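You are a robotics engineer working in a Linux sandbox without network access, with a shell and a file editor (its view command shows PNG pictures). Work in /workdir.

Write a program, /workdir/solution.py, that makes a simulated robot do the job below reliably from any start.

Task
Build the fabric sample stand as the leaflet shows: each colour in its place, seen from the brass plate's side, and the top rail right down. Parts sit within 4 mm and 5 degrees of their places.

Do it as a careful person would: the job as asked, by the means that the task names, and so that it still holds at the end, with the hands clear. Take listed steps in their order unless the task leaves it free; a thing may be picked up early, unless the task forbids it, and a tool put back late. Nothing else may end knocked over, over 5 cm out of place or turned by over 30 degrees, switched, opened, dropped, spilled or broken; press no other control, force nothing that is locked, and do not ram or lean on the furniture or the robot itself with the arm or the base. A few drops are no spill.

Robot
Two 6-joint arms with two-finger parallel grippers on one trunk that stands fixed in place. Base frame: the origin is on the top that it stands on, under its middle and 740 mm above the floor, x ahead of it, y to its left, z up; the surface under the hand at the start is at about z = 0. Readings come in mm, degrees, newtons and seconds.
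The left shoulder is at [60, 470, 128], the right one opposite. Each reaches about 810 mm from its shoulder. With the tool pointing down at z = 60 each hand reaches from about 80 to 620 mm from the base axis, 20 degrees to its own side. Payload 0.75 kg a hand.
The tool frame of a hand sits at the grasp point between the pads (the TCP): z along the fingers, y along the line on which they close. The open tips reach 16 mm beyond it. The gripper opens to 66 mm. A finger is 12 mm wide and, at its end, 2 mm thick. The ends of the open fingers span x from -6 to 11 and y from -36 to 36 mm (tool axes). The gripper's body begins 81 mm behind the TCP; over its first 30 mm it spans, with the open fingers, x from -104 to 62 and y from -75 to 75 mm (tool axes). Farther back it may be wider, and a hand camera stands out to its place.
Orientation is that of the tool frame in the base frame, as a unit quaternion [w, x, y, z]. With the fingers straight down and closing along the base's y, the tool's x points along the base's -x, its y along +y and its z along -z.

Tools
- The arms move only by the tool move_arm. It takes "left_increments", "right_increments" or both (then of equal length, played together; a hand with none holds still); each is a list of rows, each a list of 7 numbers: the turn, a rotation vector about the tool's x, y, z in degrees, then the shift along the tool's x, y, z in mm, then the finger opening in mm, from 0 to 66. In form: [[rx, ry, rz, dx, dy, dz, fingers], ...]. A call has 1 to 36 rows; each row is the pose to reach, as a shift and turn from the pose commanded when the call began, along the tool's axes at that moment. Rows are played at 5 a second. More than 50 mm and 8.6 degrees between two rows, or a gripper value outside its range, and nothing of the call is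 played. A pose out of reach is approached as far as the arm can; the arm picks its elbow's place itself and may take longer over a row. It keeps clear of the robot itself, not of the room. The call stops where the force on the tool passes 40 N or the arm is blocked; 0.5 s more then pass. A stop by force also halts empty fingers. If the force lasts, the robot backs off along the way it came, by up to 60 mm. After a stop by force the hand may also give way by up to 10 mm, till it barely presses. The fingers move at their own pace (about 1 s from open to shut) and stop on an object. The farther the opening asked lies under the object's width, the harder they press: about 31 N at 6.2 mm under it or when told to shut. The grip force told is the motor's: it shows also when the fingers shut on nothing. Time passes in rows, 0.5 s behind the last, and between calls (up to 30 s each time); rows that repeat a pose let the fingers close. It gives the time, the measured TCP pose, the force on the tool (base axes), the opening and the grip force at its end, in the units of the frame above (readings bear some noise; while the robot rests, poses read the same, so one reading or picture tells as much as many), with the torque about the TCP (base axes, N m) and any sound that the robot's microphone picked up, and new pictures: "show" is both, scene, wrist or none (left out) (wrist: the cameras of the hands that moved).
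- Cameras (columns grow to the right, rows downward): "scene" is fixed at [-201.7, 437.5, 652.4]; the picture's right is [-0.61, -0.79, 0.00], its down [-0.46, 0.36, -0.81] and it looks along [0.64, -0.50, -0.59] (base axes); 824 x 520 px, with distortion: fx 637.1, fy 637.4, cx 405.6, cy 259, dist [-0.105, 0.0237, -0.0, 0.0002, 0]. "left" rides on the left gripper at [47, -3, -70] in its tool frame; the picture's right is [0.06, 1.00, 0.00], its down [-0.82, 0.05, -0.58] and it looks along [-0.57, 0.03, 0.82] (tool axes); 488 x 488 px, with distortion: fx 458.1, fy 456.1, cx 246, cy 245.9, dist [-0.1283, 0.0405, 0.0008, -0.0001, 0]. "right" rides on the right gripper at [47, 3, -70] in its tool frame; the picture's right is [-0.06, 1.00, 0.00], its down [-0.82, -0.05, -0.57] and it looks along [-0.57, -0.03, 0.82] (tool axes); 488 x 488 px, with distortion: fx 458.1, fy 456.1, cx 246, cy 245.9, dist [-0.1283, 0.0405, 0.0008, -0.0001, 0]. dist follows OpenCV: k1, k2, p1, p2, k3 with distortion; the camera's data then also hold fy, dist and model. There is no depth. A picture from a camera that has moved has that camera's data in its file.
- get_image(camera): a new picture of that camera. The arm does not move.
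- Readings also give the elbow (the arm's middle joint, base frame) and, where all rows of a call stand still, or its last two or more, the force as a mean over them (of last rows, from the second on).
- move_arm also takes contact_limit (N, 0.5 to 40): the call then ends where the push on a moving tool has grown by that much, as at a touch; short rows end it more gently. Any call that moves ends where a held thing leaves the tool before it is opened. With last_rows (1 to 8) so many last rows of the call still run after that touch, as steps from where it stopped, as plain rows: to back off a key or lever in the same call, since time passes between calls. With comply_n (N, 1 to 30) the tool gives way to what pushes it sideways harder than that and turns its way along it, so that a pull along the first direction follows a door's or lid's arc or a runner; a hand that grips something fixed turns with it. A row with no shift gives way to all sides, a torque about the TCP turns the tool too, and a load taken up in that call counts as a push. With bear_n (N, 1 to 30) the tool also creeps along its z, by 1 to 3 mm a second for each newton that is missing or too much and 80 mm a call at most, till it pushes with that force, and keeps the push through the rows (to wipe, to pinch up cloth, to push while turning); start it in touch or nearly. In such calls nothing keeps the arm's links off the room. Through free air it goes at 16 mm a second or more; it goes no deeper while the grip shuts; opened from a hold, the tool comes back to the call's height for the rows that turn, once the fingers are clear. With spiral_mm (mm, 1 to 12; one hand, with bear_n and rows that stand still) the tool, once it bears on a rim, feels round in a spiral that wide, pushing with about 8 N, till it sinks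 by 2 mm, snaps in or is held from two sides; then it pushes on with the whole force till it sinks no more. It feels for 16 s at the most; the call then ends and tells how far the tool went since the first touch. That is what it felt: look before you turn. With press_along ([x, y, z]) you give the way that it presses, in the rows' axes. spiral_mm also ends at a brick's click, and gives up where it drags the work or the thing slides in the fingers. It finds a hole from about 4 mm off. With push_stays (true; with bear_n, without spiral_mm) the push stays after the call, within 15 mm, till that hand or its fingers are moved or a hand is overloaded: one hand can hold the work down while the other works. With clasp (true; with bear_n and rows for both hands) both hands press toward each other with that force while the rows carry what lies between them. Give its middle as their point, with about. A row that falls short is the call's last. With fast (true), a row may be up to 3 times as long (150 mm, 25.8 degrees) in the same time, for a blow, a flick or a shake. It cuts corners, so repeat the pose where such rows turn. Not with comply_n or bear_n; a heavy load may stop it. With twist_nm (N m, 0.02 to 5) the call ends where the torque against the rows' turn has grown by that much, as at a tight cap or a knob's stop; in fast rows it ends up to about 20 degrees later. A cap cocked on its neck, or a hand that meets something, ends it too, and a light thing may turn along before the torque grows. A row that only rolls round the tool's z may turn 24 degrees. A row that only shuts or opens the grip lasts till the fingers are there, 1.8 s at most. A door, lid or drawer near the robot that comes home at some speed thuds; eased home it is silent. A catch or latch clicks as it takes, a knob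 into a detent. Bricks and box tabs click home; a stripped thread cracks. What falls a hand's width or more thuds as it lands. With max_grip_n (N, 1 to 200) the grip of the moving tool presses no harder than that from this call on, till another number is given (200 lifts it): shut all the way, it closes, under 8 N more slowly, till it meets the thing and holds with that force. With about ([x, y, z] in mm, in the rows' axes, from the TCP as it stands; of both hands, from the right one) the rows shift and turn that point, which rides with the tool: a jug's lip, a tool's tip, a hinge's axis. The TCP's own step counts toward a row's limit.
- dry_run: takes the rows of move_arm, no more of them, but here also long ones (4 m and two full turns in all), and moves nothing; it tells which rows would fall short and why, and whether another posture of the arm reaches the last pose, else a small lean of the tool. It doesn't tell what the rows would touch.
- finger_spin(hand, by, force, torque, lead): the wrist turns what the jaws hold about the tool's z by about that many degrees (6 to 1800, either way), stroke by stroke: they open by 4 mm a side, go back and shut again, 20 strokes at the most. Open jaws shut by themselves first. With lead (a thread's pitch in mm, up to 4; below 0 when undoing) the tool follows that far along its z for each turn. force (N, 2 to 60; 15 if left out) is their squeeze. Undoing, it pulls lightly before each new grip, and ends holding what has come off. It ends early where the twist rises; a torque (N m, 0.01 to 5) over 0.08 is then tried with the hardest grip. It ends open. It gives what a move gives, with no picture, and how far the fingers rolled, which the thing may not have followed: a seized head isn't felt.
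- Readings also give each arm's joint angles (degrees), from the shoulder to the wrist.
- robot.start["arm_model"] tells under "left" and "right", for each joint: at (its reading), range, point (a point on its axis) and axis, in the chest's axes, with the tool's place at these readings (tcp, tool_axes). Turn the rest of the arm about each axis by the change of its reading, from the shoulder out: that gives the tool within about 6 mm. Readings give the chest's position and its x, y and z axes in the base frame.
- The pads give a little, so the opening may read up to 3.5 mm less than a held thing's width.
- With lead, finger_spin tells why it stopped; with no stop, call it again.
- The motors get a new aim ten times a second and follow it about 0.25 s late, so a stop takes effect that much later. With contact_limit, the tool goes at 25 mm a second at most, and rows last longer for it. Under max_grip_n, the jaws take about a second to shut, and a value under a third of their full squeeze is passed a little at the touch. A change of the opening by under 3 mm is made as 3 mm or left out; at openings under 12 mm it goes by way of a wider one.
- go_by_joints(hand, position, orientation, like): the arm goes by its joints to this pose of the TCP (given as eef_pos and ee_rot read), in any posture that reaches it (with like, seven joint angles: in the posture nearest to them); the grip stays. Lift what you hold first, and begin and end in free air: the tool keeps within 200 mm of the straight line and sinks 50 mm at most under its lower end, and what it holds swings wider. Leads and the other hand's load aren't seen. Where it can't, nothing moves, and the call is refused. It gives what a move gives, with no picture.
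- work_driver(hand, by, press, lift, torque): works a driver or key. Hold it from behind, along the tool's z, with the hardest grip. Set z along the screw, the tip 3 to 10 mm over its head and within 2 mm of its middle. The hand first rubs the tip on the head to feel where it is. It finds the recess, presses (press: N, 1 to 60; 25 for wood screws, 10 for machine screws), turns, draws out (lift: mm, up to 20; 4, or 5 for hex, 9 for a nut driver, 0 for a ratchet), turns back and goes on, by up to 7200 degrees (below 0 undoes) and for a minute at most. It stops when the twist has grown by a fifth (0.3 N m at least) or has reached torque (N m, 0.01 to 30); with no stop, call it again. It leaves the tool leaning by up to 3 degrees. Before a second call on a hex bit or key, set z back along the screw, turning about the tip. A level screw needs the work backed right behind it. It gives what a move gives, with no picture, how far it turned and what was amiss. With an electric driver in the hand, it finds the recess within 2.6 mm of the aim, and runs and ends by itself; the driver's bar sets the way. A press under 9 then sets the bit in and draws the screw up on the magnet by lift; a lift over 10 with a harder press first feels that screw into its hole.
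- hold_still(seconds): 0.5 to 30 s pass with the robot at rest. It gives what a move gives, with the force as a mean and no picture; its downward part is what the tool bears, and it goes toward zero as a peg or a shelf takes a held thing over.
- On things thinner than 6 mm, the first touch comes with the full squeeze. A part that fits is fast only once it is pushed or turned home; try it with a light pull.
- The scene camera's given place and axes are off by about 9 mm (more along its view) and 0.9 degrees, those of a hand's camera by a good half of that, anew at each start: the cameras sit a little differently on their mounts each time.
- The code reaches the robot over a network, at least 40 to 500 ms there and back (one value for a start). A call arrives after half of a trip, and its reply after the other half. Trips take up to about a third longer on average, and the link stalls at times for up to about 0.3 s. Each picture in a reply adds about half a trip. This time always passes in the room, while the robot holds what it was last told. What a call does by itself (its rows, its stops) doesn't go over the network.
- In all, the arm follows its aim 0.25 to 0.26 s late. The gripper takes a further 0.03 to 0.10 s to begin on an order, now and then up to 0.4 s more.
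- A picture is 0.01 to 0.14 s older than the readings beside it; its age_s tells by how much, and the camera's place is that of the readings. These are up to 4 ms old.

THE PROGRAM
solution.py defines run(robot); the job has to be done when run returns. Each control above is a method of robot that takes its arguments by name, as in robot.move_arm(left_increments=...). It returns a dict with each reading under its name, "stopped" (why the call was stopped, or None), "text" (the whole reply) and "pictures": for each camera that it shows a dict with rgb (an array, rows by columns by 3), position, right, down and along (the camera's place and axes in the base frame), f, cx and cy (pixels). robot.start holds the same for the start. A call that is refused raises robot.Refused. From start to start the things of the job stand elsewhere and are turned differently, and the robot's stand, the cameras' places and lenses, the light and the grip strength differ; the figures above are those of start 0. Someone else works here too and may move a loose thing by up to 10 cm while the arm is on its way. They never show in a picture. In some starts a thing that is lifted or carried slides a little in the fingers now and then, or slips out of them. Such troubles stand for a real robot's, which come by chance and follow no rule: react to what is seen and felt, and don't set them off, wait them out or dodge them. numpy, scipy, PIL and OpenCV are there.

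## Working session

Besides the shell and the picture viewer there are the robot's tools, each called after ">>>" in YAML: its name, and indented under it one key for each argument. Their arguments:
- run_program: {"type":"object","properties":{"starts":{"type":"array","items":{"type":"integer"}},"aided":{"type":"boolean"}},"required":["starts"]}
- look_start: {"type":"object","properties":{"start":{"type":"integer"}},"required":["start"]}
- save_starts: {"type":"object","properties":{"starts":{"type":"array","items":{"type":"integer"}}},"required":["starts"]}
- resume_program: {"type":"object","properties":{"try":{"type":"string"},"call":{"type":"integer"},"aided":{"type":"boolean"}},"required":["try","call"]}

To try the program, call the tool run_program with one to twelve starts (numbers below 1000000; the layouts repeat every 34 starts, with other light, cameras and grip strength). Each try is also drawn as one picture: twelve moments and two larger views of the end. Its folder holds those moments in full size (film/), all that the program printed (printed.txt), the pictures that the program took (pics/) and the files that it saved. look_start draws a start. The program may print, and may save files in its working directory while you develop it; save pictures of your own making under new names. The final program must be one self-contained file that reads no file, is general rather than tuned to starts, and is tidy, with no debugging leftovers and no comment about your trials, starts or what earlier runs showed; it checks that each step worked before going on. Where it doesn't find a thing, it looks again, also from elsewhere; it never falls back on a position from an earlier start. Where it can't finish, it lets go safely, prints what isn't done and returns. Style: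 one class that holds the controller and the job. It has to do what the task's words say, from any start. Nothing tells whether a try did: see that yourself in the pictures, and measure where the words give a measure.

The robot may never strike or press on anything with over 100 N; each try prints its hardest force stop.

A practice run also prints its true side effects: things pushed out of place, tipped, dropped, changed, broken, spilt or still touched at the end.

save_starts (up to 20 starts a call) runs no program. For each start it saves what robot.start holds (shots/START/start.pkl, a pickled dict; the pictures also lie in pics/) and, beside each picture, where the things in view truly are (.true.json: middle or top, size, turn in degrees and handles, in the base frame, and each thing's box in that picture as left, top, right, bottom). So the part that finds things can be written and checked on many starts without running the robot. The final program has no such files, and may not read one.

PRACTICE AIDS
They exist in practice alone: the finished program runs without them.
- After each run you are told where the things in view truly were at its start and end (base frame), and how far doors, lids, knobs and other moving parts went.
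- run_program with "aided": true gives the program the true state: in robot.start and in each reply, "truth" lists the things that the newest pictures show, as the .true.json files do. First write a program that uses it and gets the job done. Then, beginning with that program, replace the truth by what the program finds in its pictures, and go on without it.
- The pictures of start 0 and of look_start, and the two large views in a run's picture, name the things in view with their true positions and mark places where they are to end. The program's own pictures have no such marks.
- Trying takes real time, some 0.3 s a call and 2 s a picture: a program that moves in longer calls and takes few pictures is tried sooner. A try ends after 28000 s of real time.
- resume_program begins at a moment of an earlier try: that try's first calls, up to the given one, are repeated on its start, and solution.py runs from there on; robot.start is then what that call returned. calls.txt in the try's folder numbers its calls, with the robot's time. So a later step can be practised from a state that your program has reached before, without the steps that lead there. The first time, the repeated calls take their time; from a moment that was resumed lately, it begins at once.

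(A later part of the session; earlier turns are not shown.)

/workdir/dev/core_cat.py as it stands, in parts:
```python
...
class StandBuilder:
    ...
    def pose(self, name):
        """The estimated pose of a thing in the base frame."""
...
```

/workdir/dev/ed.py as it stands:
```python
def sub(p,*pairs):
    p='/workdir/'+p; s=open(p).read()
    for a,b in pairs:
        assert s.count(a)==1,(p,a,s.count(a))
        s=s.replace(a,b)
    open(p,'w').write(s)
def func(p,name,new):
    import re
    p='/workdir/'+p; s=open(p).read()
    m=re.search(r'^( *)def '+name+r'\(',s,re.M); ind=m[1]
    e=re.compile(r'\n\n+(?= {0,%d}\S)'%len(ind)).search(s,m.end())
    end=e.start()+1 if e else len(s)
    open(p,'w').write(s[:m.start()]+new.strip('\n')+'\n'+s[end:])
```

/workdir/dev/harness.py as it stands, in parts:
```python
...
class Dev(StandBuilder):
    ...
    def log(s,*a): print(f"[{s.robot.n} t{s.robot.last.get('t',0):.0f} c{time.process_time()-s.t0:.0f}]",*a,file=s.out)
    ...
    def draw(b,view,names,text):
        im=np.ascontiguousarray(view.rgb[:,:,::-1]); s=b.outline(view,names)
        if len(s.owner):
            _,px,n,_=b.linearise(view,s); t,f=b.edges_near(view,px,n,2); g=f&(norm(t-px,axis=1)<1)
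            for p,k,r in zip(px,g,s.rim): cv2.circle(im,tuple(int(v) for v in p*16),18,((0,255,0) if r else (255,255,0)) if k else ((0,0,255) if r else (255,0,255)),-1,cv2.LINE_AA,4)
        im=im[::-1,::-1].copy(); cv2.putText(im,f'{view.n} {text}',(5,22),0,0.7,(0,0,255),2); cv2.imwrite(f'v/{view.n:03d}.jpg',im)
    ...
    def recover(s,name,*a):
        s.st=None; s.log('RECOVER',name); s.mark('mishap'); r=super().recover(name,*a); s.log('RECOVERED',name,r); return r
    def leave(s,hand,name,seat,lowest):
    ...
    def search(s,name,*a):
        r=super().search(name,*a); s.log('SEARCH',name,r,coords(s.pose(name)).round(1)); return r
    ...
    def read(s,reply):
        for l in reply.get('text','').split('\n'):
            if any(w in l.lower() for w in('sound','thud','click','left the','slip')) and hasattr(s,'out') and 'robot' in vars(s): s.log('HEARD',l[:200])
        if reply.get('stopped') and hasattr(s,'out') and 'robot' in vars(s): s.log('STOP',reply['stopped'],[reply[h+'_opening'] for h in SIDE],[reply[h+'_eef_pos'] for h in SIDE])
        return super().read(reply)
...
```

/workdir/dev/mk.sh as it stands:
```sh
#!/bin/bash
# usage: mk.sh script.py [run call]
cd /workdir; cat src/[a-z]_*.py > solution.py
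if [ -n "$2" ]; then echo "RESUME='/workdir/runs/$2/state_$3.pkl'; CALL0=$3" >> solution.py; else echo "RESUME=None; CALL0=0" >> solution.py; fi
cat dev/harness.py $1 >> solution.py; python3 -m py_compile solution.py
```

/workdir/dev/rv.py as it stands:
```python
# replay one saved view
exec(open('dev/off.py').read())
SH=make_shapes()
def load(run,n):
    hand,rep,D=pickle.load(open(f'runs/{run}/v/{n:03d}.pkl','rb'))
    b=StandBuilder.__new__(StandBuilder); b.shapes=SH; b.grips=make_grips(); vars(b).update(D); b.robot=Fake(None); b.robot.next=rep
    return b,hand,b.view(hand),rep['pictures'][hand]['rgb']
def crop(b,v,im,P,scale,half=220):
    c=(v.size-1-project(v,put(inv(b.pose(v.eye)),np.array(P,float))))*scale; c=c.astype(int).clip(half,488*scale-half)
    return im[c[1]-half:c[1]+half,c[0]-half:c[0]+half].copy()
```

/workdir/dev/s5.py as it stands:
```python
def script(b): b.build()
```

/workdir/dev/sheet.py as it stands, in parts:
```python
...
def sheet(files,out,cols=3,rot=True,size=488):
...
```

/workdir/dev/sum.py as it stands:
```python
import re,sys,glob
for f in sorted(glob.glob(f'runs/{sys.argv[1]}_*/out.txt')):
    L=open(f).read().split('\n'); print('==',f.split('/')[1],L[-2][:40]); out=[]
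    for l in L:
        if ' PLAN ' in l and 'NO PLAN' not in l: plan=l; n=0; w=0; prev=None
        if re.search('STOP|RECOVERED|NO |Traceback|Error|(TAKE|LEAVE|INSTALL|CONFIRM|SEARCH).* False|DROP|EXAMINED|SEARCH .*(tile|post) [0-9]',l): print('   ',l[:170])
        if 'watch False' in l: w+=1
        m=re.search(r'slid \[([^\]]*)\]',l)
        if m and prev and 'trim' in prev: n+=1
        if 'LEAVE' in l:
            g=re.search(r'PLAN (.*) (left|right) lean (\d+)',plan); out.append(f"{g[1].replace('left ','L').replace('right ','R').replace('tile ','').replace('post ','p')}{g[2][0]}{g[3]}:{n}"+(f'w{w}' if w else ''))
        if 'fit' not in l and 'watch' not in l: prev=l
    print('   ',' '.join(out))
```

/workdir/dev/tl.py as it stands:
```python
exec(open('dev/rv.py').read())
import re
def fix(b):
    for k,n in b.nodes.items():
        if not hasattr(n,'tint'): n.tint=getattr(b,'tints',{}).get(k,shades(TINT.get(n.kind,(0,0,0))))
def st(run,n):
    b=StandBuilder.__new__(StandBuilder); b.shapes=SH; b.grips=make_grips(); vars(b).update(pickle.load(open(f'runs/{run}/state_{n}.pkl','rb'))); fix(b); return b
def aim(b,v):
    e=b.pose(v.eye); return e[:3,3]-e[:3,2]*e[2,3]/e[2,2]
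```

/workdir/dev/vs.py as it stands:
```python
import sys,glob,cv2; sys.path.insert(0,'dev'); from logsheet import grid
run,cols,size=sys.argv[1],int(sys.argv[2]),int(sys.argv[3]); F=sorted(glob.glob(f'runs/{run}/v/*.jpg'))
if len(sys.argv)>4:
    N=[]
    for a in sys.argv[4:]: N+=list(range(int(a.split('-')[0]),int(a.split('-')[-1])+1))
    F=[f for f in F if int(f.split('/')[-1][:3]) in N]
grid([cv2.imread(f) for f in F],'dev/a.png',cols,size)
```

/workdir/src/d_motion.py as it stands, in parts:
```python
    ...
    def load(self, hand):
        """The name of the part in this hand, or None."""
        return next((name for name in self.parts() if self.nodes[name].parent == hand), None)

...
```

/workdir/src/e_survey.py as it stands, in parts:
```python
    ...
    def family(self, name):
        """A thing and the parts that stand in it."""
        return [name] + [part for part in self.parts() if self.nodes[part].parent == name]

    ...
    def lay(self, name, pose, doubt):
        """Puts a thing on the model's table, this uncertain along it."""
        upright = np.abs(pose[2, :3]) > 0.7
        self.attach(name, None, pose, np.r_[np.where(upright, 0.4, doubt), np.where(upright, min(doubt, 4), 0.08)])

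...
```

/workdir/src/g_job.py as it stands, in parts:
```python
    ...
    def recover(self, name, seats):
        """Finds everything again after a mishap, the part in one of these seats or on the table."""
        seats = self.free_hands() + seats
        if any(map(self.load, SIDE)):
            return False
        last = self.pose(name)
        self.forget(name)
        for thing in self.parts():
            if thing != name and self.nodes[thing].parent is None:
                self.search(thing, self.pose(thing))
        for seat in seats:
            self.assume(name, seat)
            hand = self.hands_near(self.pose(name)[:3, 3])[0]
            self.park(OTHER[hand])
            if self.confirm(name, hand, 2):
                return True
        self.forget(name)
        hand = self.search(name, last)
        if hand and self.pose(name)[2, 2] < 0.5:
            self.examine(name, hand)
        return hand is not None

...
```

```bash
cd /workdir && python3 - <<'E'
exec(open('dev/ed.py').read())
sub('src/g_job.py',('''            if thing != name and self.nodes[thing].parent is None:
                self.search(thing, self.pose(thing))
''','''            known = self.pose(thing)
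            if thing != name and self.nodes[thing].parent is None and not self.search(thing, known):
                self.lay(thing, known, 5)
'''))
sub('dev/harness.py',("s.st=None; s.log('RECOVER',name);","s.nr=getattr(s,'nr',0)+1; assert s.nr<7; s.st=None; s.log('RECOVER',name);"))
E
dev/mk.sh dev/s5.py
```

```text
(no output)
```

>>> run_program:
  starts: [20,23,24,25,27,28]
  aided: true

```text
start 20: the program ran to its end; ended at 1342 s after 482 calls; force stops 0; side effects: none; picture: runs/024_start20/film.png
truly, at the start (base frame, mm): grooved post middle [478.0, 319.0, 81.0], turned -71.0 degrees; grooved post middle [494.0, 273.0, 81.0], turned -71.0 degrees; grooved post middle [510.0, 228.0, 81.0], turned -71.0 degrees; grooved post middle [526.0, 183.0, 81.0], turned -71.0 degrees; grooved post middle [542.0, 137.0, 81.0], turned -71.0 degrees; fabric tile middle [261.0, -349.0, 34.0], turned -114.0 degrees; fabric tile middle [234.0, 250.0, 34.0], turned -78.0 degrees; fabric tile middle [140.0, 231.0, 34.0], turned -78.0 degrees; fabric tile middle [349.0, -388.0, 34.0], turned -114.0 degrees; fabric tile middle [281.0, 260.0, 34.0], turned -78.0 degrees; fabric tile middle [305.0, -368.0, 34.0], turned -114.0 degrees; fabric tile middle [218.0, -329.0, 34.0], turned -114.0 degrees; fabric tile middle [187.0, 241.0, 34.0], turned -78.0 degrees; top rail middle [460.0, -281.0, 10.0], turned -91.0 degrees; model vase middle [313.0, 522.0, 19.0], turned -90.0 degrees; tile holder middle [283.0, -358.0, 10.0], turned -114.0 degrees
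truly, at the end (base frame, mm): grooved post middle [335.0, -186.0, 85.0], turned -90.0 degrees; grooved post middle [335.0, -118.0, 85.0], turned -90.0 degrees; grooved post middle [335.0, -50.0, 85.0], turned -90.0 degrees; grooved post middle [335.0, 18.0, 85.0], turned -90.0 degrees; grooved post middle [335.0, 86.0, 85.0], turned -90.0 degrees; fabric tile middle [335.0, 52.0, 62.0], turned -90.0 degrees; fabric tile middle [335.0, -15.0, 62.0], turned -90.0 degrees; fabric tile middle [335.0, -83.0, 62.0], turned -90.0 degrees; fabric tile middle [335.0, -152.0, 62.0], turned -90.0 degrees; fabric tile middle [336.0, 52.0, 119.0], turned -90.0 degrees; fabric tile middle [335.0, -15.0, 119.0], turned -90.0 degrees; fabric tile middle [335.0, -83.0, 119.0], turned -90.0 degrees; fabric tile middle [335.0, -151.0, 119.0], turned -90.0 degrees; top rail middle [336.0, -49.0, 159.0], turned -90.0 degrees; tile holder middle [283.0, -359.0, 10.0], turned -114.0 degrees; tile holder middle [210.0, 246.0, 10.0], turned -78.0 degrees
The stand is built.

start 23: the program ran to its end; ended at 1386 s after 487 calls; force stops 0; side effects: none; picture: runs/024_start23/film.png
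truly, at the start (base frame, mm): grooved post middle [503.0, 318.0, 81.0], turned -77.0 degrees; grooved post middle [514.0, 271.0, 81.0], turned -77.0 degrees; grooved post middle [525.0, 224.0, 81.0], turned -77.0 degrees; grooved post middle [535.0, 177.0, 81.0], turned -77.0 degrees; grooved post middle [546.0, 131.0, 81.0], turned -77.0 degrees; fabric tile middle [253.0, -353.0, 34.0], turned -100.0 degrees; fabric tile middle [372.0, 208.0, 34.0], turned -84.0 degrees; fabric tile middle [276.0, 197.0, 34.0], turned -84.0 degrees; fabric tile middle [348.0, -370.0, 34.0], turned -100.0 degrees; fabric tile middle [419.0, 213.0, 34.0], turned -84.0 degrees; fabric tile middle [300.0, -362.0, 34.0], turned -100.0 degrees; fabric tile middle [206.0, -344.0, 34.0], turned -100.0 degrees; fabric tile middle [324.0, 203.0, 34.0], turned -84.0 degrees; top rail middle [439.0, -301.0, 10.0], turned 94.0 degrees; tile holder middle [277.0, -357.0, 10.0], turned -100.0 degrees; model drawer middle [390.0, 513.0, 10.0], turned -90.0 degrees
truly, at the end (base frame, mm): grooved post middle [335.0, -186.0, 85.0], turned -90.0 degrees; grooved post middle [335.0, -118.0, 85.0], turned -90.0 degrees; grooved post middle [335.0, -50.0, 85.0], turned -90.0 degrees; grooved post middle [335.0, 18.0, 85.0], turned -90.0 degrees; grooved post middle [335.0, 86.0, 85.0], turned -90.0 degrees; fabric tile middle [335.0, 52.0, 62.0], turned -90.0 degrees; fabric tile middle [335.0, -16.0, 62.0], turned -90.0 degrees; fabric tile middle [335.0, -84.0, 62.0], turned -90.0 degrees; fabric tile middle [335.0, -152.0, 62.0], turned -91.0 degrees; fabric tile middle [335.0, 52.0, 119.0], turned -90.0 degrees; fabric tile middle [335.0, -15.0, 119.0], turned -90.0 degrees; fabric tile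 middle [335.0, -83.0, 119.0], turned -90.0 degrees; fabric tile middle [335.0, -151.0, 119.0], turned -91.0 degrees; top rail middle [335.0, -49.0, 159.0], turned 90.0 degrees; tile holder middle [276.0, -357.0, 10.0], turned -100.0 degrees; model vase middle [313.0, 522.0, 19.0], turned -90.0 degrees
The stand is built.

start 24: the program ran to its end; ended at 1382 s after 514 calls; force stops 0; side effects: none; picture: runs/024_start24/film.png
truly, at the start (base frame, mm): grooved post middle [453.0, 373.0, 81.0], turned -74.0 degrees; grooved post middle [466.0, 327.0, 81.0], turned -74.0 degrees; grooved post middle [479.0, 281.0, 81.0], turned -74.0 degrees; grooved post middle [493.0, 235.0, 81.0], turned -74.0 degrees; grooved post middle [506.0, 189.0, 81.0], turned -74.0 degrees; fabric tile middle [243.0, -290.0, 34.0], turned -118.0 degrees; fabric tile middle [277.0, 236.0, 34.0], turned -88.0 degrees; fabric tile middle [181.0, 232.0, 34.0], turned -88.0 degrees; fabric tile middle [327.0, -335.0, 34.0], turned -118.0 degrees; fabric tile middle [325.0, 238.0, 34.0], turned -88.0 degrees; fabric tile middle [285.0, -313.0, 34.0], turned -118.0 degrees; fabric tile middle [201.0, -267.0, 34.0], turned -118.0 degrees; fabric tile middle [229.0, 234.0, 34.0], turned -88.0 degrees; top rail middle [422.0, -154.0, 10.0], turned 93.0 degrees; tile holder middle [264.0, -301.0, 10.0], turned -118.0 degrees; model drawer middle [340.0, 563.0, 10.0], turned -90.0 degrees
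truly, at the end (base frame, mm): grooved post middle [285.0, -136.0, 85.0], turned -90.0 degrees; grooved post middle [285.0, -68.0, 85.0], turned -90.0 degrees; grooved post middle [285.0, 0.0, 85.0], turned -90.0 degrees; grooved post middle [285.0, 68.0, 85.0], turned -90.0 degrees; grooved post middle [285.0, 136.0, 85.0], turned -90.0 degrees; fabric tile middle [285.0, 102.0, 62.0], turned -90.0 degrees; fabric tile middle [284.0, 35.0, 62.0], turned -90.0 degrees; fabric tile middle [285.0, -34.0, 62.0], turned -90.0 degrees; fabric tile middle [285.0, -102.0, 62.0], turned -90.0 degrees; fabric tile middle [284.0, 102.0, 119.0], turned -90.0 degrees; fabric tile middle [285.0, 35.0, 119.0], turned -90.0 degrees; fabric tile middle [284.0, -34.0, 119.0], turned -90.0 degrees; fabric tile middle [285.0, -101.0, 119.0], turned -90.0 degrees; top rail middle [284.0, 2.0, 159.0], turned 90.0 degrees; tile holder middle [264.0, -301.0, 10.0], turned -119.0 degrees; tile holder middle [253.0, 235.0, 10.0], turned -88.0 degrees
The stand is built.

start 25: the program ran to its end; ended at 1358 s after 493 calls; force stops 0; side effects: none; picture: runs/024_start25/film.png
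truly, at the start (base frame, mm): grooved post middle [482.0, 330.0, 81.0], turned -92.0 degrees; grooved post middle [480.0, 282.0, 81.0], turned -92.0 degrees; grooved post middle [478.0, 234.0, 81.0], turned -92.0 degrees; grooved post middle [477.0, 186.0, 81.0], turned -92.0 degrees; grooved post middle [475.0, 138.0, 81.0], turned -92.0 degrees; fabric tile middle [325.0, -349.0, 34.0], turned -85.0 degrees; fabric tile middle [245.0, 217.0, 34.0], turned -105.0 degrees; fabric tile middle [152.0, 241.0, 34.0], turned -105.0 degrees; fabric tile middle [420.0, -340.0, 34.0], turned -85.0 degrees; fabric tile middle [291.0, 204.0, 34.0], turned -105.0 degrees; fabric tile middle [373.0, -344.0, 34.0], turned -85.0 degrees; fabric tile middle [277.0, -353.0, 34.0], turned -85.0 degrees; fabric tile middle [198.0, 229.0, 34.0], turned -105.0 degrees; top rail middle [481.0, -221.0, 10.0], turned -90.0 degrees; tile holder middle [349.0, -347.0, 10.0], turned -85.0 degrees; model drawer middle [390.0, 513.0, 10.0], turned -90.0 degrees
truly, at the end (base frame, mm): grooved post middle [335.0, -186.0, 85.0], turned -90.0 degrees; grooved post middle [335.0, -118.0, 85.0], turned -90.0 degrees; grooved post middle [335.0, -50.0, 85.0], turned -90.0 degrees; grooved post middle [335.0, 18.0, 85.0], turned -90.0 degrees; grooved post middle [335.0, 86.0, 85.0], turned -90.0 degrees; fabric tile middle [335.0, 53.0, 62.0], turned -91.0 degrees; fabric tile middle [335.0, -15.0, 62.0], turned -90.0 degrees; fabric tile middle [335.0, -83.0, 62.0], turned -90.0 degrees; fabric tile middle [335.0, -152.0, 62.0], turned -90.0 degrees; fabric tile middle [335.0, 53.0, 119.0], turned -90.0 degrees; fabric tile middle [336.0, -15.0, 119.0], turned -90.0 degrees; fabric tile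 middle [334.0, -83.0, 119.0], turned -90.0 degrees; fabric tile middle [335.0, -151.0, 119.0], turned -89.0 degrees; top rail middle [335.0, -50.0, 159.0], turned -90.0 degrees; tile holder middle [347.0, -347.0, 10.0], turned -85.0 degrees; tile holder middle [219.0, 223.0, 10.0], turned -105.0 degrees
The stand is built.

start 27: the program ran to its end; ended at 1030 s after 365 calls; force stops 0; side effects: none; picture: runs/024_start27/film.png
truly, at the start (base frame, mm): grooved post middle [513.0, 359.0, 81.0], turned -101.0 degrees; grooved post middle [504.0, 312.0, 81.0], turned -101.0 degrees; grooved post middle [495.0, 264.0, 81.0], turned -101.0 degrees; grooved post middle [486.0, 217.0, 81.0], turned -101.0 degrees; grooved post middle [477.0, 170.0, 81.0], turned -101.0 degrees; fabric tile middle [220.0, -348.0, 34.0], turned -105.0 degrees; fabric tile middle [352.0, 205.0, 34.0], turned -96.0 degrees; fabric tile middle [257.0, 214.0, 34.0], turned -96.0 degrees; fabric tile middle [313.0, -372.0, 34.0], turned -105.0 degrees; fabric tile middle [400.0, 201.0, 34.0], turned -96.0 degrees; fabric tile middle [267.0, -360.0, 34.0], turned -105.0 degrees; fabric tile middle [174.0, -335.0, 34.0], turned -105.0 degrees; fabric tile middle [304.0, 210.0, 34.0], turned -96.0 degrees; top rail middle [460.0, -236.0, 10.0], turned -92.0 degrees; tile holder middle [243.0, -354.0, 10.0], turned -105.0 degrees; model vase middle [313.0, 522.0, 19.0], turned -90.0 degrees
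truly, at the end (base frame, mm): grooved post middle [335.0, -186.0, 85.0], turned -91.0 degrees; grooved post middle [335.0, -118.0, 85.0], turned -90.0 degrees; grooved post middle [334.0, -53.0, 85.0], turned -90.0 degrees; grooved post middle [335.0, 21.0, 85.0], turned -90.0 degrees; grooved post middle [335.0, 88.0, 85.0], turned -90.0 degrees; fabric tile middle [335.0, 54.0, 63.0], turned -90.0 degrees; fabric tile middle [333.0, -18.0, 91.0], turned -87.0 degrees; fabric tile middle [257.0, 215.0, 34.0], turned -96.0 degrees; fabric tile middle [314.0, -373.0, 34.0], turned -105.0 degrees; fabric tile middle [401.0, 200.0, 34.0], turned -96.0 degrees; fabric tile middle [268.0, -360.0, 34.0], turned -105.0 degrees; fabric tile middle [175.0, -336.0, 34.0], turned -105.0 degrees; fabric tile middle [305.0, 210.0, 34.0], turned -96.0 degrees; top rail middle [460.0, -236.0, 10.0], turned -92.0 degrees; tile holder middle [244.0, -354.0, 10.0], turned -105.0 degrees; tile holder middle [329.0, 208.0, 10.0], turned -96.0 degrees
Not fitted: the teal tile, the red tile, the black tile, the blue tile, the white tile, the green tile, the pink tile, the rail

start 28: the program ran to its end; ended at 917 s after 305 calls; force stops 0; side effects: none; picture: runs/024_start28/film.png
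truly, at the start (base frame, mm): grooved post middle [475.0, 321.0, 81.0], turned -74.0 degrees; grooved post middle [488.0, 275.0, 81.0], turned -74.0 degrees; grooved post middle [502.0, 229.0, 81.0], turned -74.0 degrees; grooved post middle [515.0, 183.0, 81.0], turned -74.0 degrees; grooved post middle [529.0, 137.0, 81.0], turned -74.0 degrees; fabric tile middle [277.0, -304.0, 34.0], turned -82.0 degrees; fabric tile middle [272.0, 238.0, 34.0], turned -100.0 degrees; fabric tile middle [178.0, 255.0, 34.0], turned -100.0 degrees; fabric tile middle [372.0, -291.0, 34.0], turned -82.0 degrees; fabric tile middle [319.0, 230.0, 34.0], turned -100.0 degrees; fabric tile middle [325.0, -298.0, 34.0], turned -82.0 degrees; fabric tile middle [229.0, -310.0, 34.0], turned -82.0 degrees; fabric tile middle [225.0, 247.0, 34.0], turned -100.0 degrees; top rail middle [446.0, -263.0, 10.0], turned -94.0 degrees; tile holder middle [301.0, -301.0, 10.0], turned -82.0 degrees; tile holder middle [249.0, 242.0, 10.0], turned -100.0 degrees
truly, at the end (base frame, mm): grooved post middle [335.0, -186.0, 85.0], turned -90.0 degrees; grooved post middle [335.0, -118.0, 85.0], turned -90.0 degrees; grooved post middle [335.0, -50.0, 85.0], turned -90.0 degrees; grooved post middle [335.0, 15.0, 85.0], turned -90.0 degrees; grooved post middle [336.0, 89.0, 85.0], turned -90.0 degrees; fabric tile middle [334.0, 55.0, 87.0], turned -93.0 degrees; fabric tile middle [272.0, 238.0, 34.0], turned -100.0 degrees; fabric tile middle [178.0, 255.0, 34.0], turned -100.0 degrees; fabric tile middle [372.0, -292.0, 34.0], turned -82.0 degrees; fabric tile middle [319.0, 230.0, 34.0], turned -100.0 degrees; fabric tile middle [324.0, -298.0, 34.0], turned -82.0 degrees; fabric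 tile middle [229.0, -311.0, 34.0], turned -82.0 degrees; fabric tile middle [225.0, 247.0, 34.0], turned -100.0 degrees; top rail middle [446.0, -263.0, 10.0], turned -94.0 degrees; tile holder middle [301.0, -301.0, 10.0], turned -82.0 degrees; tile holder middle [249.0, 242.0, 10.0], turned -100.0 degrees
Not fitted: the yellow tile, the teal tile, the red tile, the black tile, the blue tile, the white tile, the green tile, the pink tile, the rail
```

```bash
cd /workdir; python3 dev/sum.py 024; grep -n "PLAN" runs/024_start28/out.txt; awk '/PLAN right tile/{f=1} f' runs/024_start28/out.txt | cut -c1-260 | head -70
```

```text
== 024_start20 [479 t1329 c100] MARK rail
    p4l60:1 p3l45:1 p2l35:1 p1l25:1 p0l35:1 R1r40:1 L2l30:1 L0l30:1 R3r0:1 L3l10:1 R2r20:1 R0r10:1 L1l0:0 L1r0:1 railr10:1
== 024_start23 [484 t1372 c104] MARK rail
    p4l60:1 p3l45:1 p2l35:1 p1l25:1 p0l35:1 R1r40:1 L2l30:1 L0l40:1 R3r0:1 L3l10:1 R2r20:1 R0r10:1 L1l10:0 L1r0:1 railr10:1
== 024_start24 [511 t1367 c112] MARK rail
    [192 t519 c53] NO VANTAGE right (array([[271.65, 117.94,  36.57],
    p4l45:1 p3l35:1 p2l15:1 p1l15:1 p0l25:1w1 R1r30:1 L2l10:1 L0l30:2 R3r0:1 L3l0:1 R2r30:1 R0r10:1 L1l40:1 railr20:1
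== 024_start25 [490 t1343 c103] MARK rail
    [436 t1201 c96] NO ROUTE right [78.83 54.41 36.31 -1.71 49.13  4.3 ] [ 33.21  -3.7  103.11  37.65  61.98 -69.83]
    p4l60:1 p3l45:1 p2l35:1 p1l25:2 p0l25:1 R1r40:1 L2l30:1 L0l40:1 R3r0:1 L3l10:1 R2r20:1 R0r10:1 L1r40:1 railr10:1
== 024_start27 [361 t1016 c155] MARK left tile 2
    [286 t741 c69] CONFIRM left tile 2 False base est [338.5 -17.6  62.7] [-0.  -0.  -0.3] true ([333.0, -18.0, 91.0], -87.0, 1)
    [286 t741 c69] LEAVE left tile 2 False [-0.1  0.   0.5 -0.1 -0.   0.1] est [338.5 -17.6  62.7] [-0.  -0.  -0.3] true ([333.0, -18.0, 91.0], -87.0, 1)
    [320 t858 c102] CONFIRM left tile 2 False left rack est [359.6 203.5  34.1] [ 0.3  0.  -5.9] true ([401.0, 200.0, 34.0], -96.0, 0)
    [325 t879 c106] CONFIRM left tile 2 False base est [337.9 -18.1  62.9] [ 0.  -0.  -0.4] true ([333.0, -18.0, 91.0], -87.0, 1)
    [353 t984 c150] SEARCH left tile 2 left [358.6 -60.3  40.   67.8  70.2 -67.8]
    [361 t1016 c154] EXAMINED left tile 2 est [358.6 -88.3  34.3] [ 67.9  70.1 -72.7] true ([333.0, -18.0, 91.0], -87.0, 1)
    [361 t1016 c154] RECOVERED left tile 2 True
    [361 t1016 c155] NO PLAN left tile 2
    [361 t1016 c155] INSTALL left tile 2 False
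    p4l60:1 p3l45:1 p2l35:1 p1l25:1 p0l25:1 R1r40:1 L2l30:1
== 024_start28 [302 t904 c151] MARK right tile 1
    [237 t647 c62] CONFIRM right tile 1 False base est [334.7  54.4  61.8] [-0.3  0.2 -0. ] true ([334.0, 55.0, 87.0], -93.0, 2)
    [237 t647 c62] LEAVE right tile 1 False [ 0.3  0.  -0.8 -0.2  0.1  0.2] est [334.7  54.4  61.8] [-0.3  0.2 -0. ] true ([334.0, 55.0, 87.0], -93.0, 2)
    [262 t746 c91] STOP stopped in row 23 (right hand): the arm was blocked (upper arm on something outside); the commanded pose is now the measured one [65.8, 66.0] [[245.2,
    [262 t746 c91] STOPPED right stopped in row 23 (right hand): the arm was blocked (upper arm on something outside); the commanded pose is now the measured one [] [-3.8, -5
    [265 t755 c91] CONFIRM right tile 1 False right rack est [ 275.4 -301.5   34.5] [0.  0.  7.3] true ([229.0, -311.0, 34.0], -82.0, 0)
    [270 t772 c93] CONFIRM right tile 1 False base est [333.4  54.6  62.3] [ 0.1 -0.1 -0.6] true ([334.0, 55.0, 87.0], -93.0, 2)
    [302 t904 c151] SEARCH right tile 1 None [303.9 -60.9  40.  -68.7  69.7  68.7]
    [302 t904 c151] RECOVERED right tile 1 False
    [302 t904 c151] INSTALL right tile 1 False
    p4l60:1 p3l45:1 p2l35:1 p1l25:1 p0l25:1 R1r40:1
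25:[50 t166 c30] PLAN post 4 left lean 60 [0.  0.5] to [ 332. -183.   12.   -0.    0.   -0.] fall 0.0
56:[86 t263 c35] PLAN post 3 left lean 45 [0.  0.7] to [ 333. -115.   12.   -0.    0.   -0.] fall 0.0
86:[119 t348 c38] PLAN post 2 left lean 35 [0.  0.8] to [334. -48.  12.  -0.   0.  -0.] fall 0.0
116:[149 t419 c43] PLAN post 1 left lean 25 [0.  0.9] to [334.  20.  12.  -0.   0.  -0.] fall 0.0
146:[174 t480 c48] PLAN post 0 left lean 25 [0.  0.9] to [334.  88.  12.  -0.   0.  -0.] fall 0.0
172:[203 t547 c54] PLAN right tile 1 right lean 40 [-0.  -0.8] to [334.  54.  34.  -0.   0.  -0.] fall 76.0
[203 t547 c54] PLAN right tile 1 right lean 40 [-0.  -0.8] to [334.  54.  34.  -0.   0.  -0.] fall 76.0
[206 t560 c55] fit 57 r {'right rack': 0.97, 'right tile 0': 1.0, 'right tile 1': 0.96, 'right tile 2': 1.0, 'right tile 3': 0.73} [ 0.9  0.9  0.7 -0.   0.   0.2]
[208 t564 c55]   trim 0 [ 0.4 -0.6 -0.6] [-0.4 -0.2  0. ]
[209 t566 c55]   trim 0 [0.7 0.3 0.6] [ 0.1 -0.  -0.2]
[211 t570 c55] TAKE right tile 1 True 10.8 [-0.  -0.5  0.3  0.1  0.   0. ]
[216 t594 c56] fit 58 l {'base': 0.91, 'post 0': 0.8, 'post 1': 0.71, 'post 2': 0.88, 'post 3': 0.96, 'post 4': 0.95} [ 0.5  0.3  0.3 -0.   0.1  0.1]
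[216 t594 c56] fit 58 l {'right tile 1': 0.73} [ 1.2 -4.1 -0.6  0.7 -0.5  0.3]
[216 t594 c56]   watch True hd -19 rel [  1.6  -3.9 145.    0.1  -0.6   0.2] slip [ 0.3 -3.1 -0.6  0.6 -0.3  0.1] est [335.7  50.4 207.6] [ 0.1 -0.6 -0. ] true ([336.0, 51.0, 206.0], -90.0, 1)
[217 t595 c56] fit 59 r {'right tile 1': 0.98} [-0.7  2.1 -0.6  0.5 -0.  -0.4]
[218 t597 c56]   slid [ -0.7   0.1 127.2  -0.    0.1   0.3] [3.7, 4.0, 8.7] 10.8
[218 t597 c56]   trim 0 [-0.5  0.2  4.2 -0.7  0.2  4.2] [-0.   0.1  0.3]
[219 t598 c56] fit 60 l {'base': 0.87, 'post 0': 0.81, 'post 1': 0.72, 'post 2': 0.95, 'post 3': 0.96, 'post 4': 0.98} [-0.1  0.2  0.2 -0.   0.   0. ]
[219 t598 c56] fit 60 l {'right tile 1': 0.78} [ 0.5 -0.  -0.9  0.2 -0.1 -0. ]
[219 t598 c56]   watch True hd -19 rel [ -0.3   0.1 125.8   0.2   0.    0.2] slip [-0.  -0.9 -1.6  1.3 -0.4 -0.2] est [334.2  54.3 188.4] [0.1 0.1 0. ] true ([334.0, 55.0, 188.0], -89.0, 1)
[221 t605 c57] fit 61 l {'base': 0.98, 'post 0': 0.98, 'post 1': 0.98, 'post 2': 0.97, 'post 3': 0.98, 'post 4': 0.83} [-0.1  0.5  0.5 -0.   0.1  0.1]
[221 t605 c57] fit 61 l {'right tile 1': 0.94} [ 1.3 -0.2 -1.2  0.1  0.1  0. ]
[221 t605 c57]   watch True hd -58 rel [  0.2  -0.4 122.    0.    0.3   0.2] slip [-0.  -0.9 -1.8  1.4 -0.4 -0.1] est [334.9  53.9 184.6] [-0.   0.4  0. ] true ([333.0, 55.0, 185.0], -89.0, 1)
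[225 t611 c57]   trim 4 [-0.1 -0.5  6.  -0.2 -0.5  6.1] [ 0.2 -0.2  0.2]
[226 t612 c57] fit 62 l {'base': 1.0, 'post 0': 1.0, 'post 1': 0.97, 'post 2': 0.93, 'post 3': 0.95, 'post 4': 0.95} [-0.2 -0.1 -0.   0.   0.   0. ]
[226 t612 c57] fit 62 l {'right tile 1': 0.97} [-0.   0.1 -0.2  0.1  0.1  0.1]
[226 t612 c57]   watch True hd -58 rel [ -0.   -0.2 129.3   0.3  -0.2   0.4] slip [-0.1 -0.8 -1.9  1.5 -0.3 -0.1] est [334.4  53.9 191.9] [ 0.3 -0.1  0.1] true ([333.0, 55.0, 192.0], -89.0, 1)
[226 t612 c57]   trim 0 [ 0.2 -0.2  6.1 -0.1 -0.2  6.4] [ 0.3 -0.2  0.4]
[227 t614 c57]   slid [  0.8  -0.  117.3  -0.7   0.4   0.4] dip 12.3 [-0.02  1.17 -0.03 -0.09  0.04 -0.09] [-0.3, -1.2, 3.9]
[228 t616 c57]   slid [  1.1   0.6 107.8  -1.3   1.    0.3] dip 7.2 [-0.03  0.92  0.05  0.14 -0.14  0.01] [-4.9, -6.3, -0.3]
[229 t620 c57]   slid [-0.7  1.5 81.6  0.5 -0.1  0.5] [11.7, 18.6, 3.6] 10.8
[233 t631 c58] fit 63 l {'base': 0.9, 'right tile 1': 0.4, 'post 0': 0.37, 'post 1': 0.36, 'post 2': 0.89, 'post 3': 0.0, 'post 4': 0.0} [-1.   0.4  1.2 -0.   0.  -0. ]
[235 t636 c59] fit 64 l {'base': 0.95, 'right tile 1': 0.31, 'post 0': 0.25, 'post 1': 0.24, 'post 2': 0.89, 'post 3': 0.94, 'post 4': 0.96} [-0.1 -0.2  0.2  0.   0.1 -0.2]
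[237 t647 c62] fit 65 l {'base': 0.96, 'right tile 1': 0.38, 'post 0': 0.28, 'post 1': 0.34, 'post 2': 0.98, 'post 3': 1.0, 'post 4': 1.0} [ 0.2 -0.2  1.6 -0.1 -0.1  0.2]
[237 t647 c62] CONFIRM right tile 1 False base est [334.7  54.4  61.8] [-0.3  0.2 -0. ] true ([334.0, 55.0, 87.0], -93.0, 2)
[237 t647 c62] LEAVE right tile 1 False [ 0.3  0.  -0.8 -0.2  0.1  0.2] est [334.7  54.4  61.8] [-0.3  0.2 -0. ] true ([334.0, 55.0, 87.0], -93.0, 2)
[237 t647 c62] RECOVER right tile 1
[237 t647 c62] MARK mishap
[244 t674 c67] spot 66 base 0.58 [333.1 -47.5   0.1  -0.   -0.   -0.2]
[246 t682 c72] spot 67 base 0.59 [332.7 -47.2  -0.1  -0.   -0.1  -0.1]
[246 t682 c72] SEARCH base right [332.7 -47.2  -0.1  -0.   -0.1  -0.1]
[249 t696 c77] spot 68 right rack 0.74 [ 299.1 -298.5   -0.     0.    -0.     7.4]
[249 t696 c77] SEARCH right rack right [ 299.1 -298.5   -0.     0.    -0.     7.4]
[252 t706 c80] spot 69 rail 0.73 [ 444.6 -260.6    0.1    0.     0.    -4.1]
[252 t706 c80] SEARCH rail right [ 444.6 -260.6    0.1    0.     0.    -4.1]
[255 t716 c84] spot 70 left rack 0.7 [247.5 245.5  -0.1   0.    0.  -10.4]
[257 t722 c87] spot 71 left rack 0.71 [247.3 245.7  -0.1  -0.    0.  -10.4]
[257 t722 c87] SEARCH left rack left [247.3 245.7  -0.1  -0.    0.  -10.4]
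[260 t733 c90] spot 72 post rack 0.9 [500.6 231.8  -0.1   0.   -0.   16. ]
[260 t733 c90] SEARCH post rack left [500.6 231.8  -0.1   0.   -0.   16. ]
[262 t746 c91] STOP stopped in row 23 (right hand): the arm was blocked (upper arm on something outside); the commanded pose is now the measured one [65.8, 66.0] [[245.2, 373.5, 290.5], [159.7, -381.7, 208.2]]
[262 t746 c91] STOPPED right stopped in row 23 (right hand): the arm was blocked (upper arm on something outside); the commanded pose is now the measured one [] [-3.8, -5.7, -10.4]
[265 t755 c91] fit 73 r {'right rack': 1.0, 'right tile 0': 0.92, 'right tile 1': 0.12, 'right tile 2': 1.0, 'right tile 3': 0.92} [ 0.8 -0.   0.2 -0.  -0.1 -0.2]
[265 t755 c91] CONFIRM right tile 1 False right rack est [ 275.4 -301.5   34.5] [0.  0.  7.3] true ([229.0, -311.0, 34.0], -82.0, 0)
[268 t767 c93] fit 74 l {'base': 0.89, 'right tile 1': 0.4, 'post 0': 0.31, 'post 1': 0.42, 'post 2': 0.91, 'post 3': 0.0, 'post 4': 0.0} [ 0.2 -0.   1.3 -0.   0.1 -0.1]
[270 t772 c93] fit 75 l {'base': 0.94, 'right tile 1': 0.44, 'post 0': 0.35, 'post 1': 0.47, 'post 2': 0.97, 'post 3': 0.88, 'post 4': 0.89} [ 1.1 -0.4  0.5  0.   0.2 -0.2]
[270 t772 c93] CONFIRM right tile 1 False base est [333.4  54.6  62.3] [ 0.1 -0.1 -0.6] true ([334.0, 55.0, 87.0], -93.0, 2)
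[273 t778 c97] spot 76 right tile 1 0.0 [   0.    0. -999.    0.    0.    0.]
[275 t786 c100] spot 77 right tile 1 0.04 [269.6  29.6   0.    0.    0.    1.3]
[277 t796 c103] spot 78 right tile 1 0.22 [343.2  21.8  40.  -68.6  69.7  68.6]
[279 t803 c107] spot 79 right tile 1 0.03 [384.3  44.5  40.   69.7  69.  -69.7]
[281 t811 c111] spot 80 right tile 1 0.09 [266.6  17.8  -0.    0.    0.    1.1]
[283 t820 c115] spot 81 right tile 1 0.12 [325.3   9.6  40.    0.3  90.   -0.3]
[285 t827 c120] spot 82 right tile 1 0.17 [353.6  55.8  39.9  69.5  69.2 -69.5]
[287 t835 c126] spot 83 right tile 1 0.1 [325.5  22.9  39.9   1.4  90.   -1.4]
[290 t855 c130] spot 84 right tile 1 0.0 [325.5  22.9  39.9   1.4  90.   -1.4]
[292 t863 c134] spot 85 right tile 1 0.17 [324.6  86.8  39.9   0.4  90.   -0.4]
[294 t872 c137] spot 86 right tile 1 0.0 [324.6  86.8  39.9   0.4  90.   -0.4]
[296 t879 c140] spot 87 right tile 1 0.03 [268.9 -71.7  -0.    0.    0.    0.5]
[298 t886 c145] spot 88 right tile 1 0.14 [266.7 -96.4  -0.   -0.   -0.   -0.5]
[300 t895 c148] spot 89 right tile 1 0.03 [303.9 -60.9  40.  -68.7  69.7  68.7]
[302 t904 c151] spot 90 right tile 1 0.0 [303.9 -60.9  40.  -68.7  69.7  68.7]
[302 t904 c151] SEARCH right tile 1 None [303.9 -60.9  40.  -68.7  69.7  68.7]
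[302 t904 c151] RECOVERED right tile 1 False
[302 t904 c151] INSTALL right tile 1 False
[302 t904 c151] MARK right tile 1
```

```bash
cd /workdir && awk '/PLAN left tile 2/{f=1} f' runs/024_start27/out.txt | cut -c1-260 | head -32; sed -n '227,234p' runs/024_start28/calls.txt | cut -c1-400;  python3 dev/vs.py 024_start28 3 600 62-65 74 75
```

```text
[255 t645 c59] PLAN left tile 2 left lean 30 [0.  0.9] to [339. -18.  34.   0.  -0.  -0.] fall 72.0
[258 t656 c59] fit 64 l {'left rack': 0.92, 'left tile 0': 0.0, 'left tile 1': 1.0, 'left tile 2': 0.98, 'left tile 3': 1.0} [ 0.  -0.2  0.1  0.   0.1  0. ]
[260 t660 c59]   trim 0 [0.8 0.6 1.1] [ 0.  -0.4 -0.2]
[261 t662 c59]   trim 0 [ 0.6  0.7 -0.8] [0.1 0.3 0.2]
[263 t666 c59] TAKE left tile 2 True 10.8 [ 0.  -0.7  1.3 -0.1  0.   0. ]
[267 t687 c60] fit 65 r {'base': 0.93, 'right tile 1': 1.0, 'post 0': 0.45, 'post 1': 0.69, 'post 2': 0.8, 'post 3': 1.0, 'post 4': 0.0} [-1.2 -0.4  0.8 -0.   0.   0.2]
[267 t687 c61] fit 65 r {'left tile 2': 1.0} [ 3.9  1.  -0.8  0.2 -0.6 -0.6]
[267 t687 c61]   watch True hd 15 rel [  3.3   0.5 146.6   0.5  -0.6  -0.8] slip [ 0.6  0.9 -0.7  0.2 -0.4 -0.4] est [341.5 -17.5 208.8] [ 0.5 -0.6 -1.2] true ([335.0, -16.0, 210.0], -91.0, 0)
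[268 t688 c61] fit 66 l {'left tile 2': 1.0} [-0.7 -0.4  1.  -0.1  0.5 -0. ]
[269 t691 c61]   slid [ -0.6   0.6 128.9   0.    0.1   0. ] [15.9, -19.9, 5.5] 10.8
[269 t691 c61]   trim 0 [-0.7  0.4  5.9 -0.7  0.4  5.9] [0.  0.1 0. ]
[270 t691 c61] fit 67 r {'base': 0.85, 'right tile 1': 1.0, 'post 0': 0.63, 'post 1': 0.66, 'post 2': 0.8, 'post 3': 1.0, 'post 4': 0.0} [-0.3 -0.2  0.4 -0.  -0.   0.1]
[270 t691 c61] fit 67 r {'left tile 2': 0.97} [ 0.9  0.3 -0.5  0.2 -0.  -0.1]
[270 t691 c61]   watch True hd 15 rel [  0.1   0.9 128.6   0.2   0.1  -0.1] slip [-0.1  0.5  0.2  0.2  0.  -0.4] est [338.7 -16.9 190.8] [ 0.2  0.  -0.5] true ([332.0, -16.0, 192.0], -90.0, 0)
[272 t698 c62] fit 68 r {'base': 0.91, 'right tile 1': 1.0, 'post 0': 0.91, 'post 1': 1.0, 'post 2': 0.97, 'post 3': 0.95, 'post 4': 0.0} [ 0.1 -0.6  0.5 -0.  -0.2  0.1]
[272 t698 c62] fit 68 r {'left tile 2': 0.0} [-0.  0.  0.  0.  0.  0.]
[272 t698 c62] fit 68 r {'left tile 2': 1.0} [-0.9  2.8  0.1 -0.3  0.3 -0.3]
[272 t698 c62]   watch True hd 58 rel [ -1.6   3.8 129.9  -0.2   0.3  -0.5] slip [-0.4  3.5  0.1 -0.   0.3 -0.7] est [337.1 -13.8 192.1] [-0.2  0.2 -0.9] true ([331.0, -16.0, 194.0], -90.0, 0)
[273 t700 c62]   trim 1 [-0.6  0.6  7.3 -0.4  0.6  6.6] [-0.8 -0.2 -0.3]
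[274 t701 c62] fit 69 r {'base': 0.97, 'right tile 1': 1.0, 'post 0': 0.91, 'post 1': 1.0, 'post 2': 0.97, 'post 3': 0.95, 'post 4': 0.0} [ 0.   0.1  0.1  0.  -0.  -0. ]
[274 t701 c62] fit 69 r {'left tile 2': 1.0} [-0.1 -0.4  0.1 -0.2  0.1 -0. ]
[274 t701 c62]   watch True hd 58 rel [ -0.6   0.3 129.8  -1.   -0.1  -0.3] slip [-0.5  3.1  0.1 -0.2  0.3 -0.7] est [337.9 -16.9 192. ] [-1.  -0.1 -0.7] true ([332.0, -18.0, 193.0], -90.0, 1)
[274 t701 c62]   trim 0 [-0.8  0.2  7.3 -0.5  0.2  6.4] [-1.  -0.1 -0.3]
[275 t703 c62]   slid [ -0.3   0.5 114.8   0.3   0.7  -0.1] dip 12.9 [ 0.04  1.34  0.3  -0.18 -0.16  0.2 ] [-12.1, 17.2, -6.2]
[276 t705 c62]   slid [ -0.6  -0.2 110.5   0.5   1.   -0.2] dip 4.8 [ 0.03  0.42  0.08  0.12 -0.16 -0.06] [0.1, 0.1, 4.1]
[277 t709 c62]   slid [-0.9 -0.1 71.5 -0.  -0.   0.3] [3.0, -2.9, 6.5] 10.8
[281 t721 c64] fit 70 r {'base': 0.76, 'right tile 1': 0.67, 'left tile 2': 0.1, 'post 0': 0.39, 'post 1': 0.36, 'post 2': 0.33, 'post 3': 1.0, 'post 4': 0.0} [-1.1  0.2  0.7  0.1 -0.   0.1]
[283 t728 c66] fit 71 r {'base': 0.89, 'right tile 1': 0.89, 'left tile 2': 0.13, 'post 0': 0.91, 'post 1': 0.31, 'post 2': 0.47, 'post 3': 0.96, 'post 4': 0.91} [-0.6 -0.6  0.8 -0.1 -0.1  0. ]
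[286 t741 c69] fit 72 r {'base': 0.93, 'right tile 1': 0.92, 'left tile 2': 0.27, 'post 0': 0.81, 'post 1': 0.25, 'post 2': 0.43, 'post 3': 0.87, 'post 4': 0.0} [-1.  -0.   0.7 -0.1 -0.   0.2]
[286 t741 c69] CONFIRM left tile 2 False base est [338.5 -17.6  62.7] [-0.  -0.  -0.3] true ([333.0, -18.0, 91.0], -87.0, 1)
[286 t741 c69] LEAVE left tile 2 False [-0.1  0.   0.5 -0.1 -0.   0.1] est [338.5 -17.6  62.7] [-0.  -0.  -0.3] true ([333.0, -18.0, 91.0], -87.0, 1)
[286 t741 c69] RECOVER left tile 2
227 614.5 s move_arm
228 616.3 s move_arm
229 620.0 s move_arm
230 621.2 s move_arm
231 623.9 s move_arm
232 629.8 s move_arm
233 630.6 s move_arm
234 635.6 s move_arm
```

View /workdir/dev/a.png

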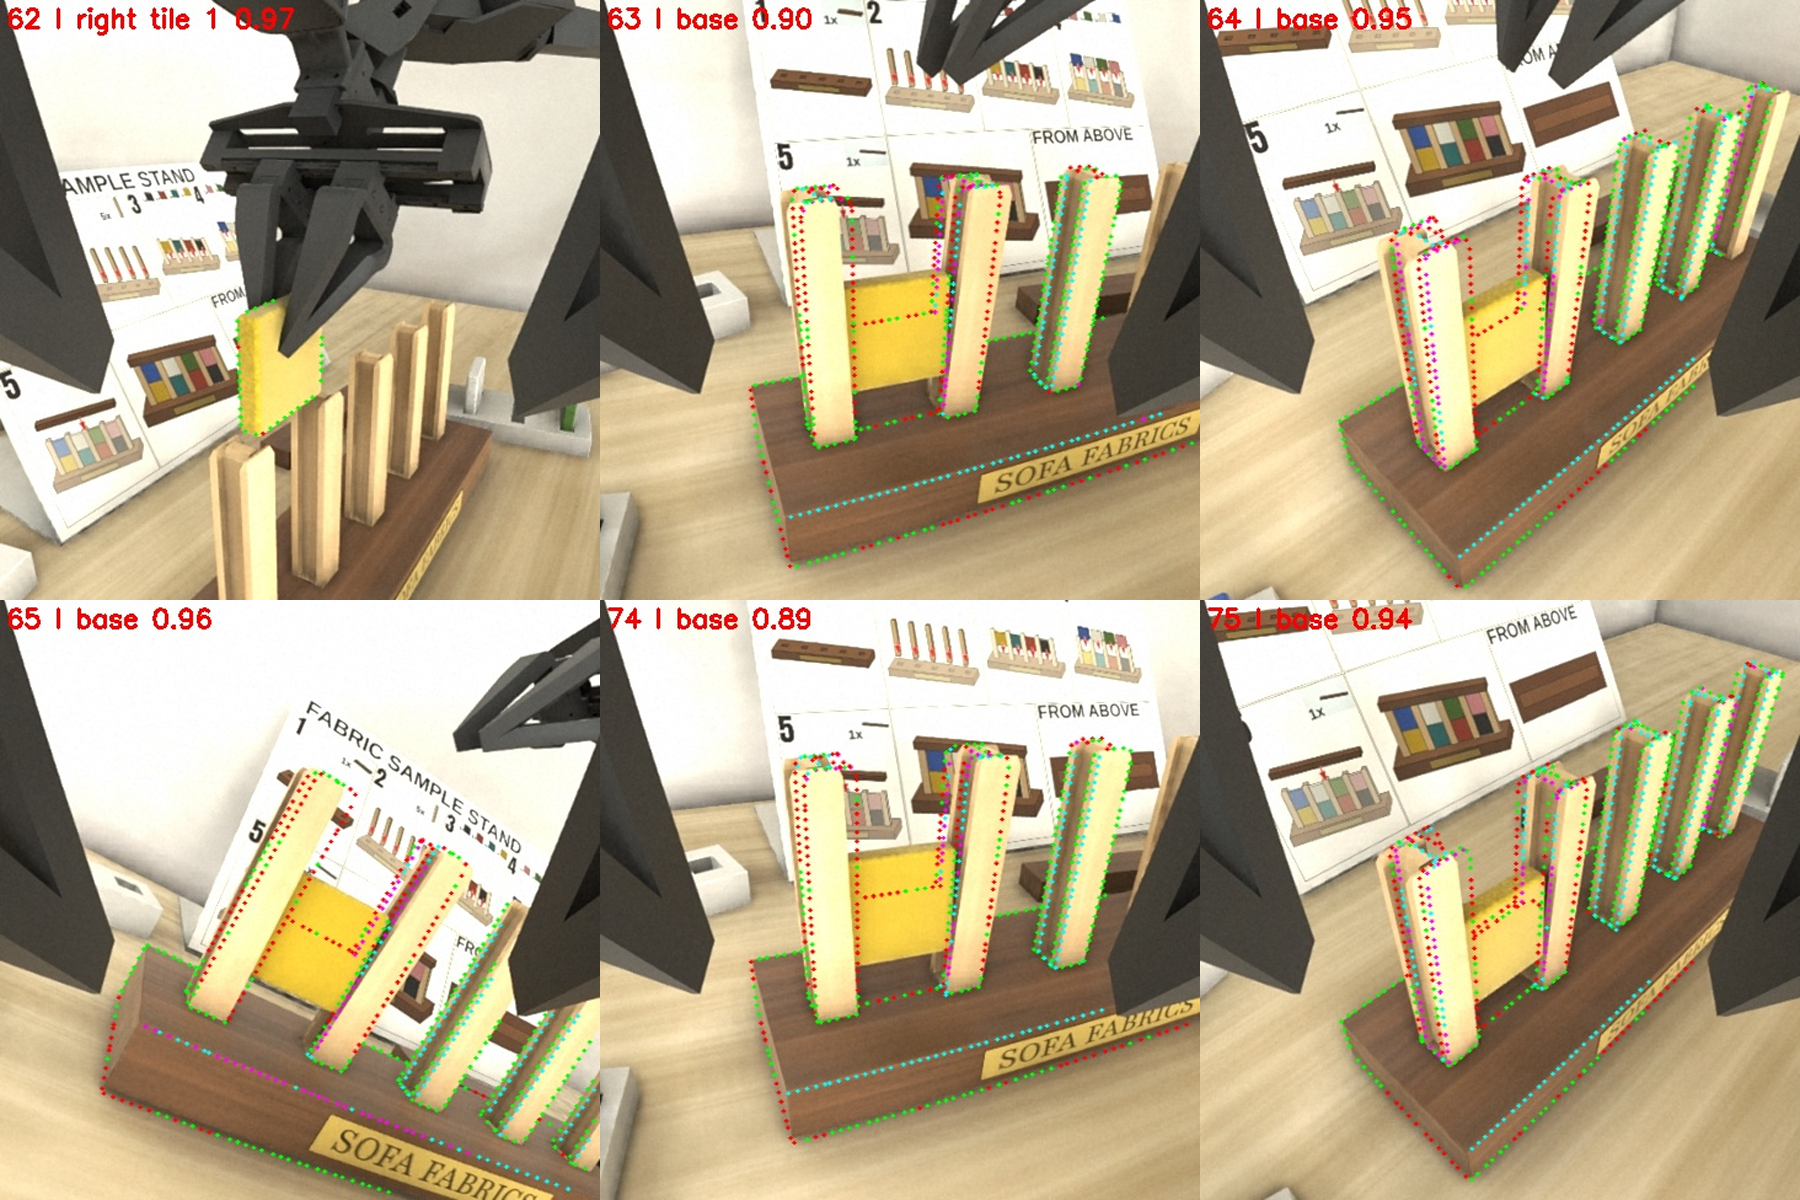

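```bash
cd /workdir && cat > dev/t19.py <<'E'
exec(open("dev/tl.py").read())
ims=[]
for run in ('024_start27','024_start28','024_start20'):
    L=open(f'runs/{run}/out.txt').read().split('\n')
    for i,l in enumerate(L):
        if ' PLAN ' in l: h=re.search(r'(left|right) lean',l)[1][0]; 
        m=re.search(r"fit (\d+) (.) \{'([a-z 0-9]*)': [\d.]+\} ",l)
        if m and m[2]==h and 'watch' in L[i-1]:
            if run!='024_start20' and 'post' in m[3]: continue
            b,hand,v,rgb=load(run,int(m[1])); ims.append(draw(b,v,b.family('base')+[m[3]],rgb,text=f'{run[-2:]} {m[1]} {m[3]}'))
sheet(ims,'dev/a.png',5,400)
E
python3 dev/t19.py
```

```text
Traceback (most recent call last):
  File "/workdir/dev/t19.py", line 8, in <module>
    if m and m[2]==h and 'watch' in L[i-1]:
                   ^
NameError: name 'h' is not defined
```

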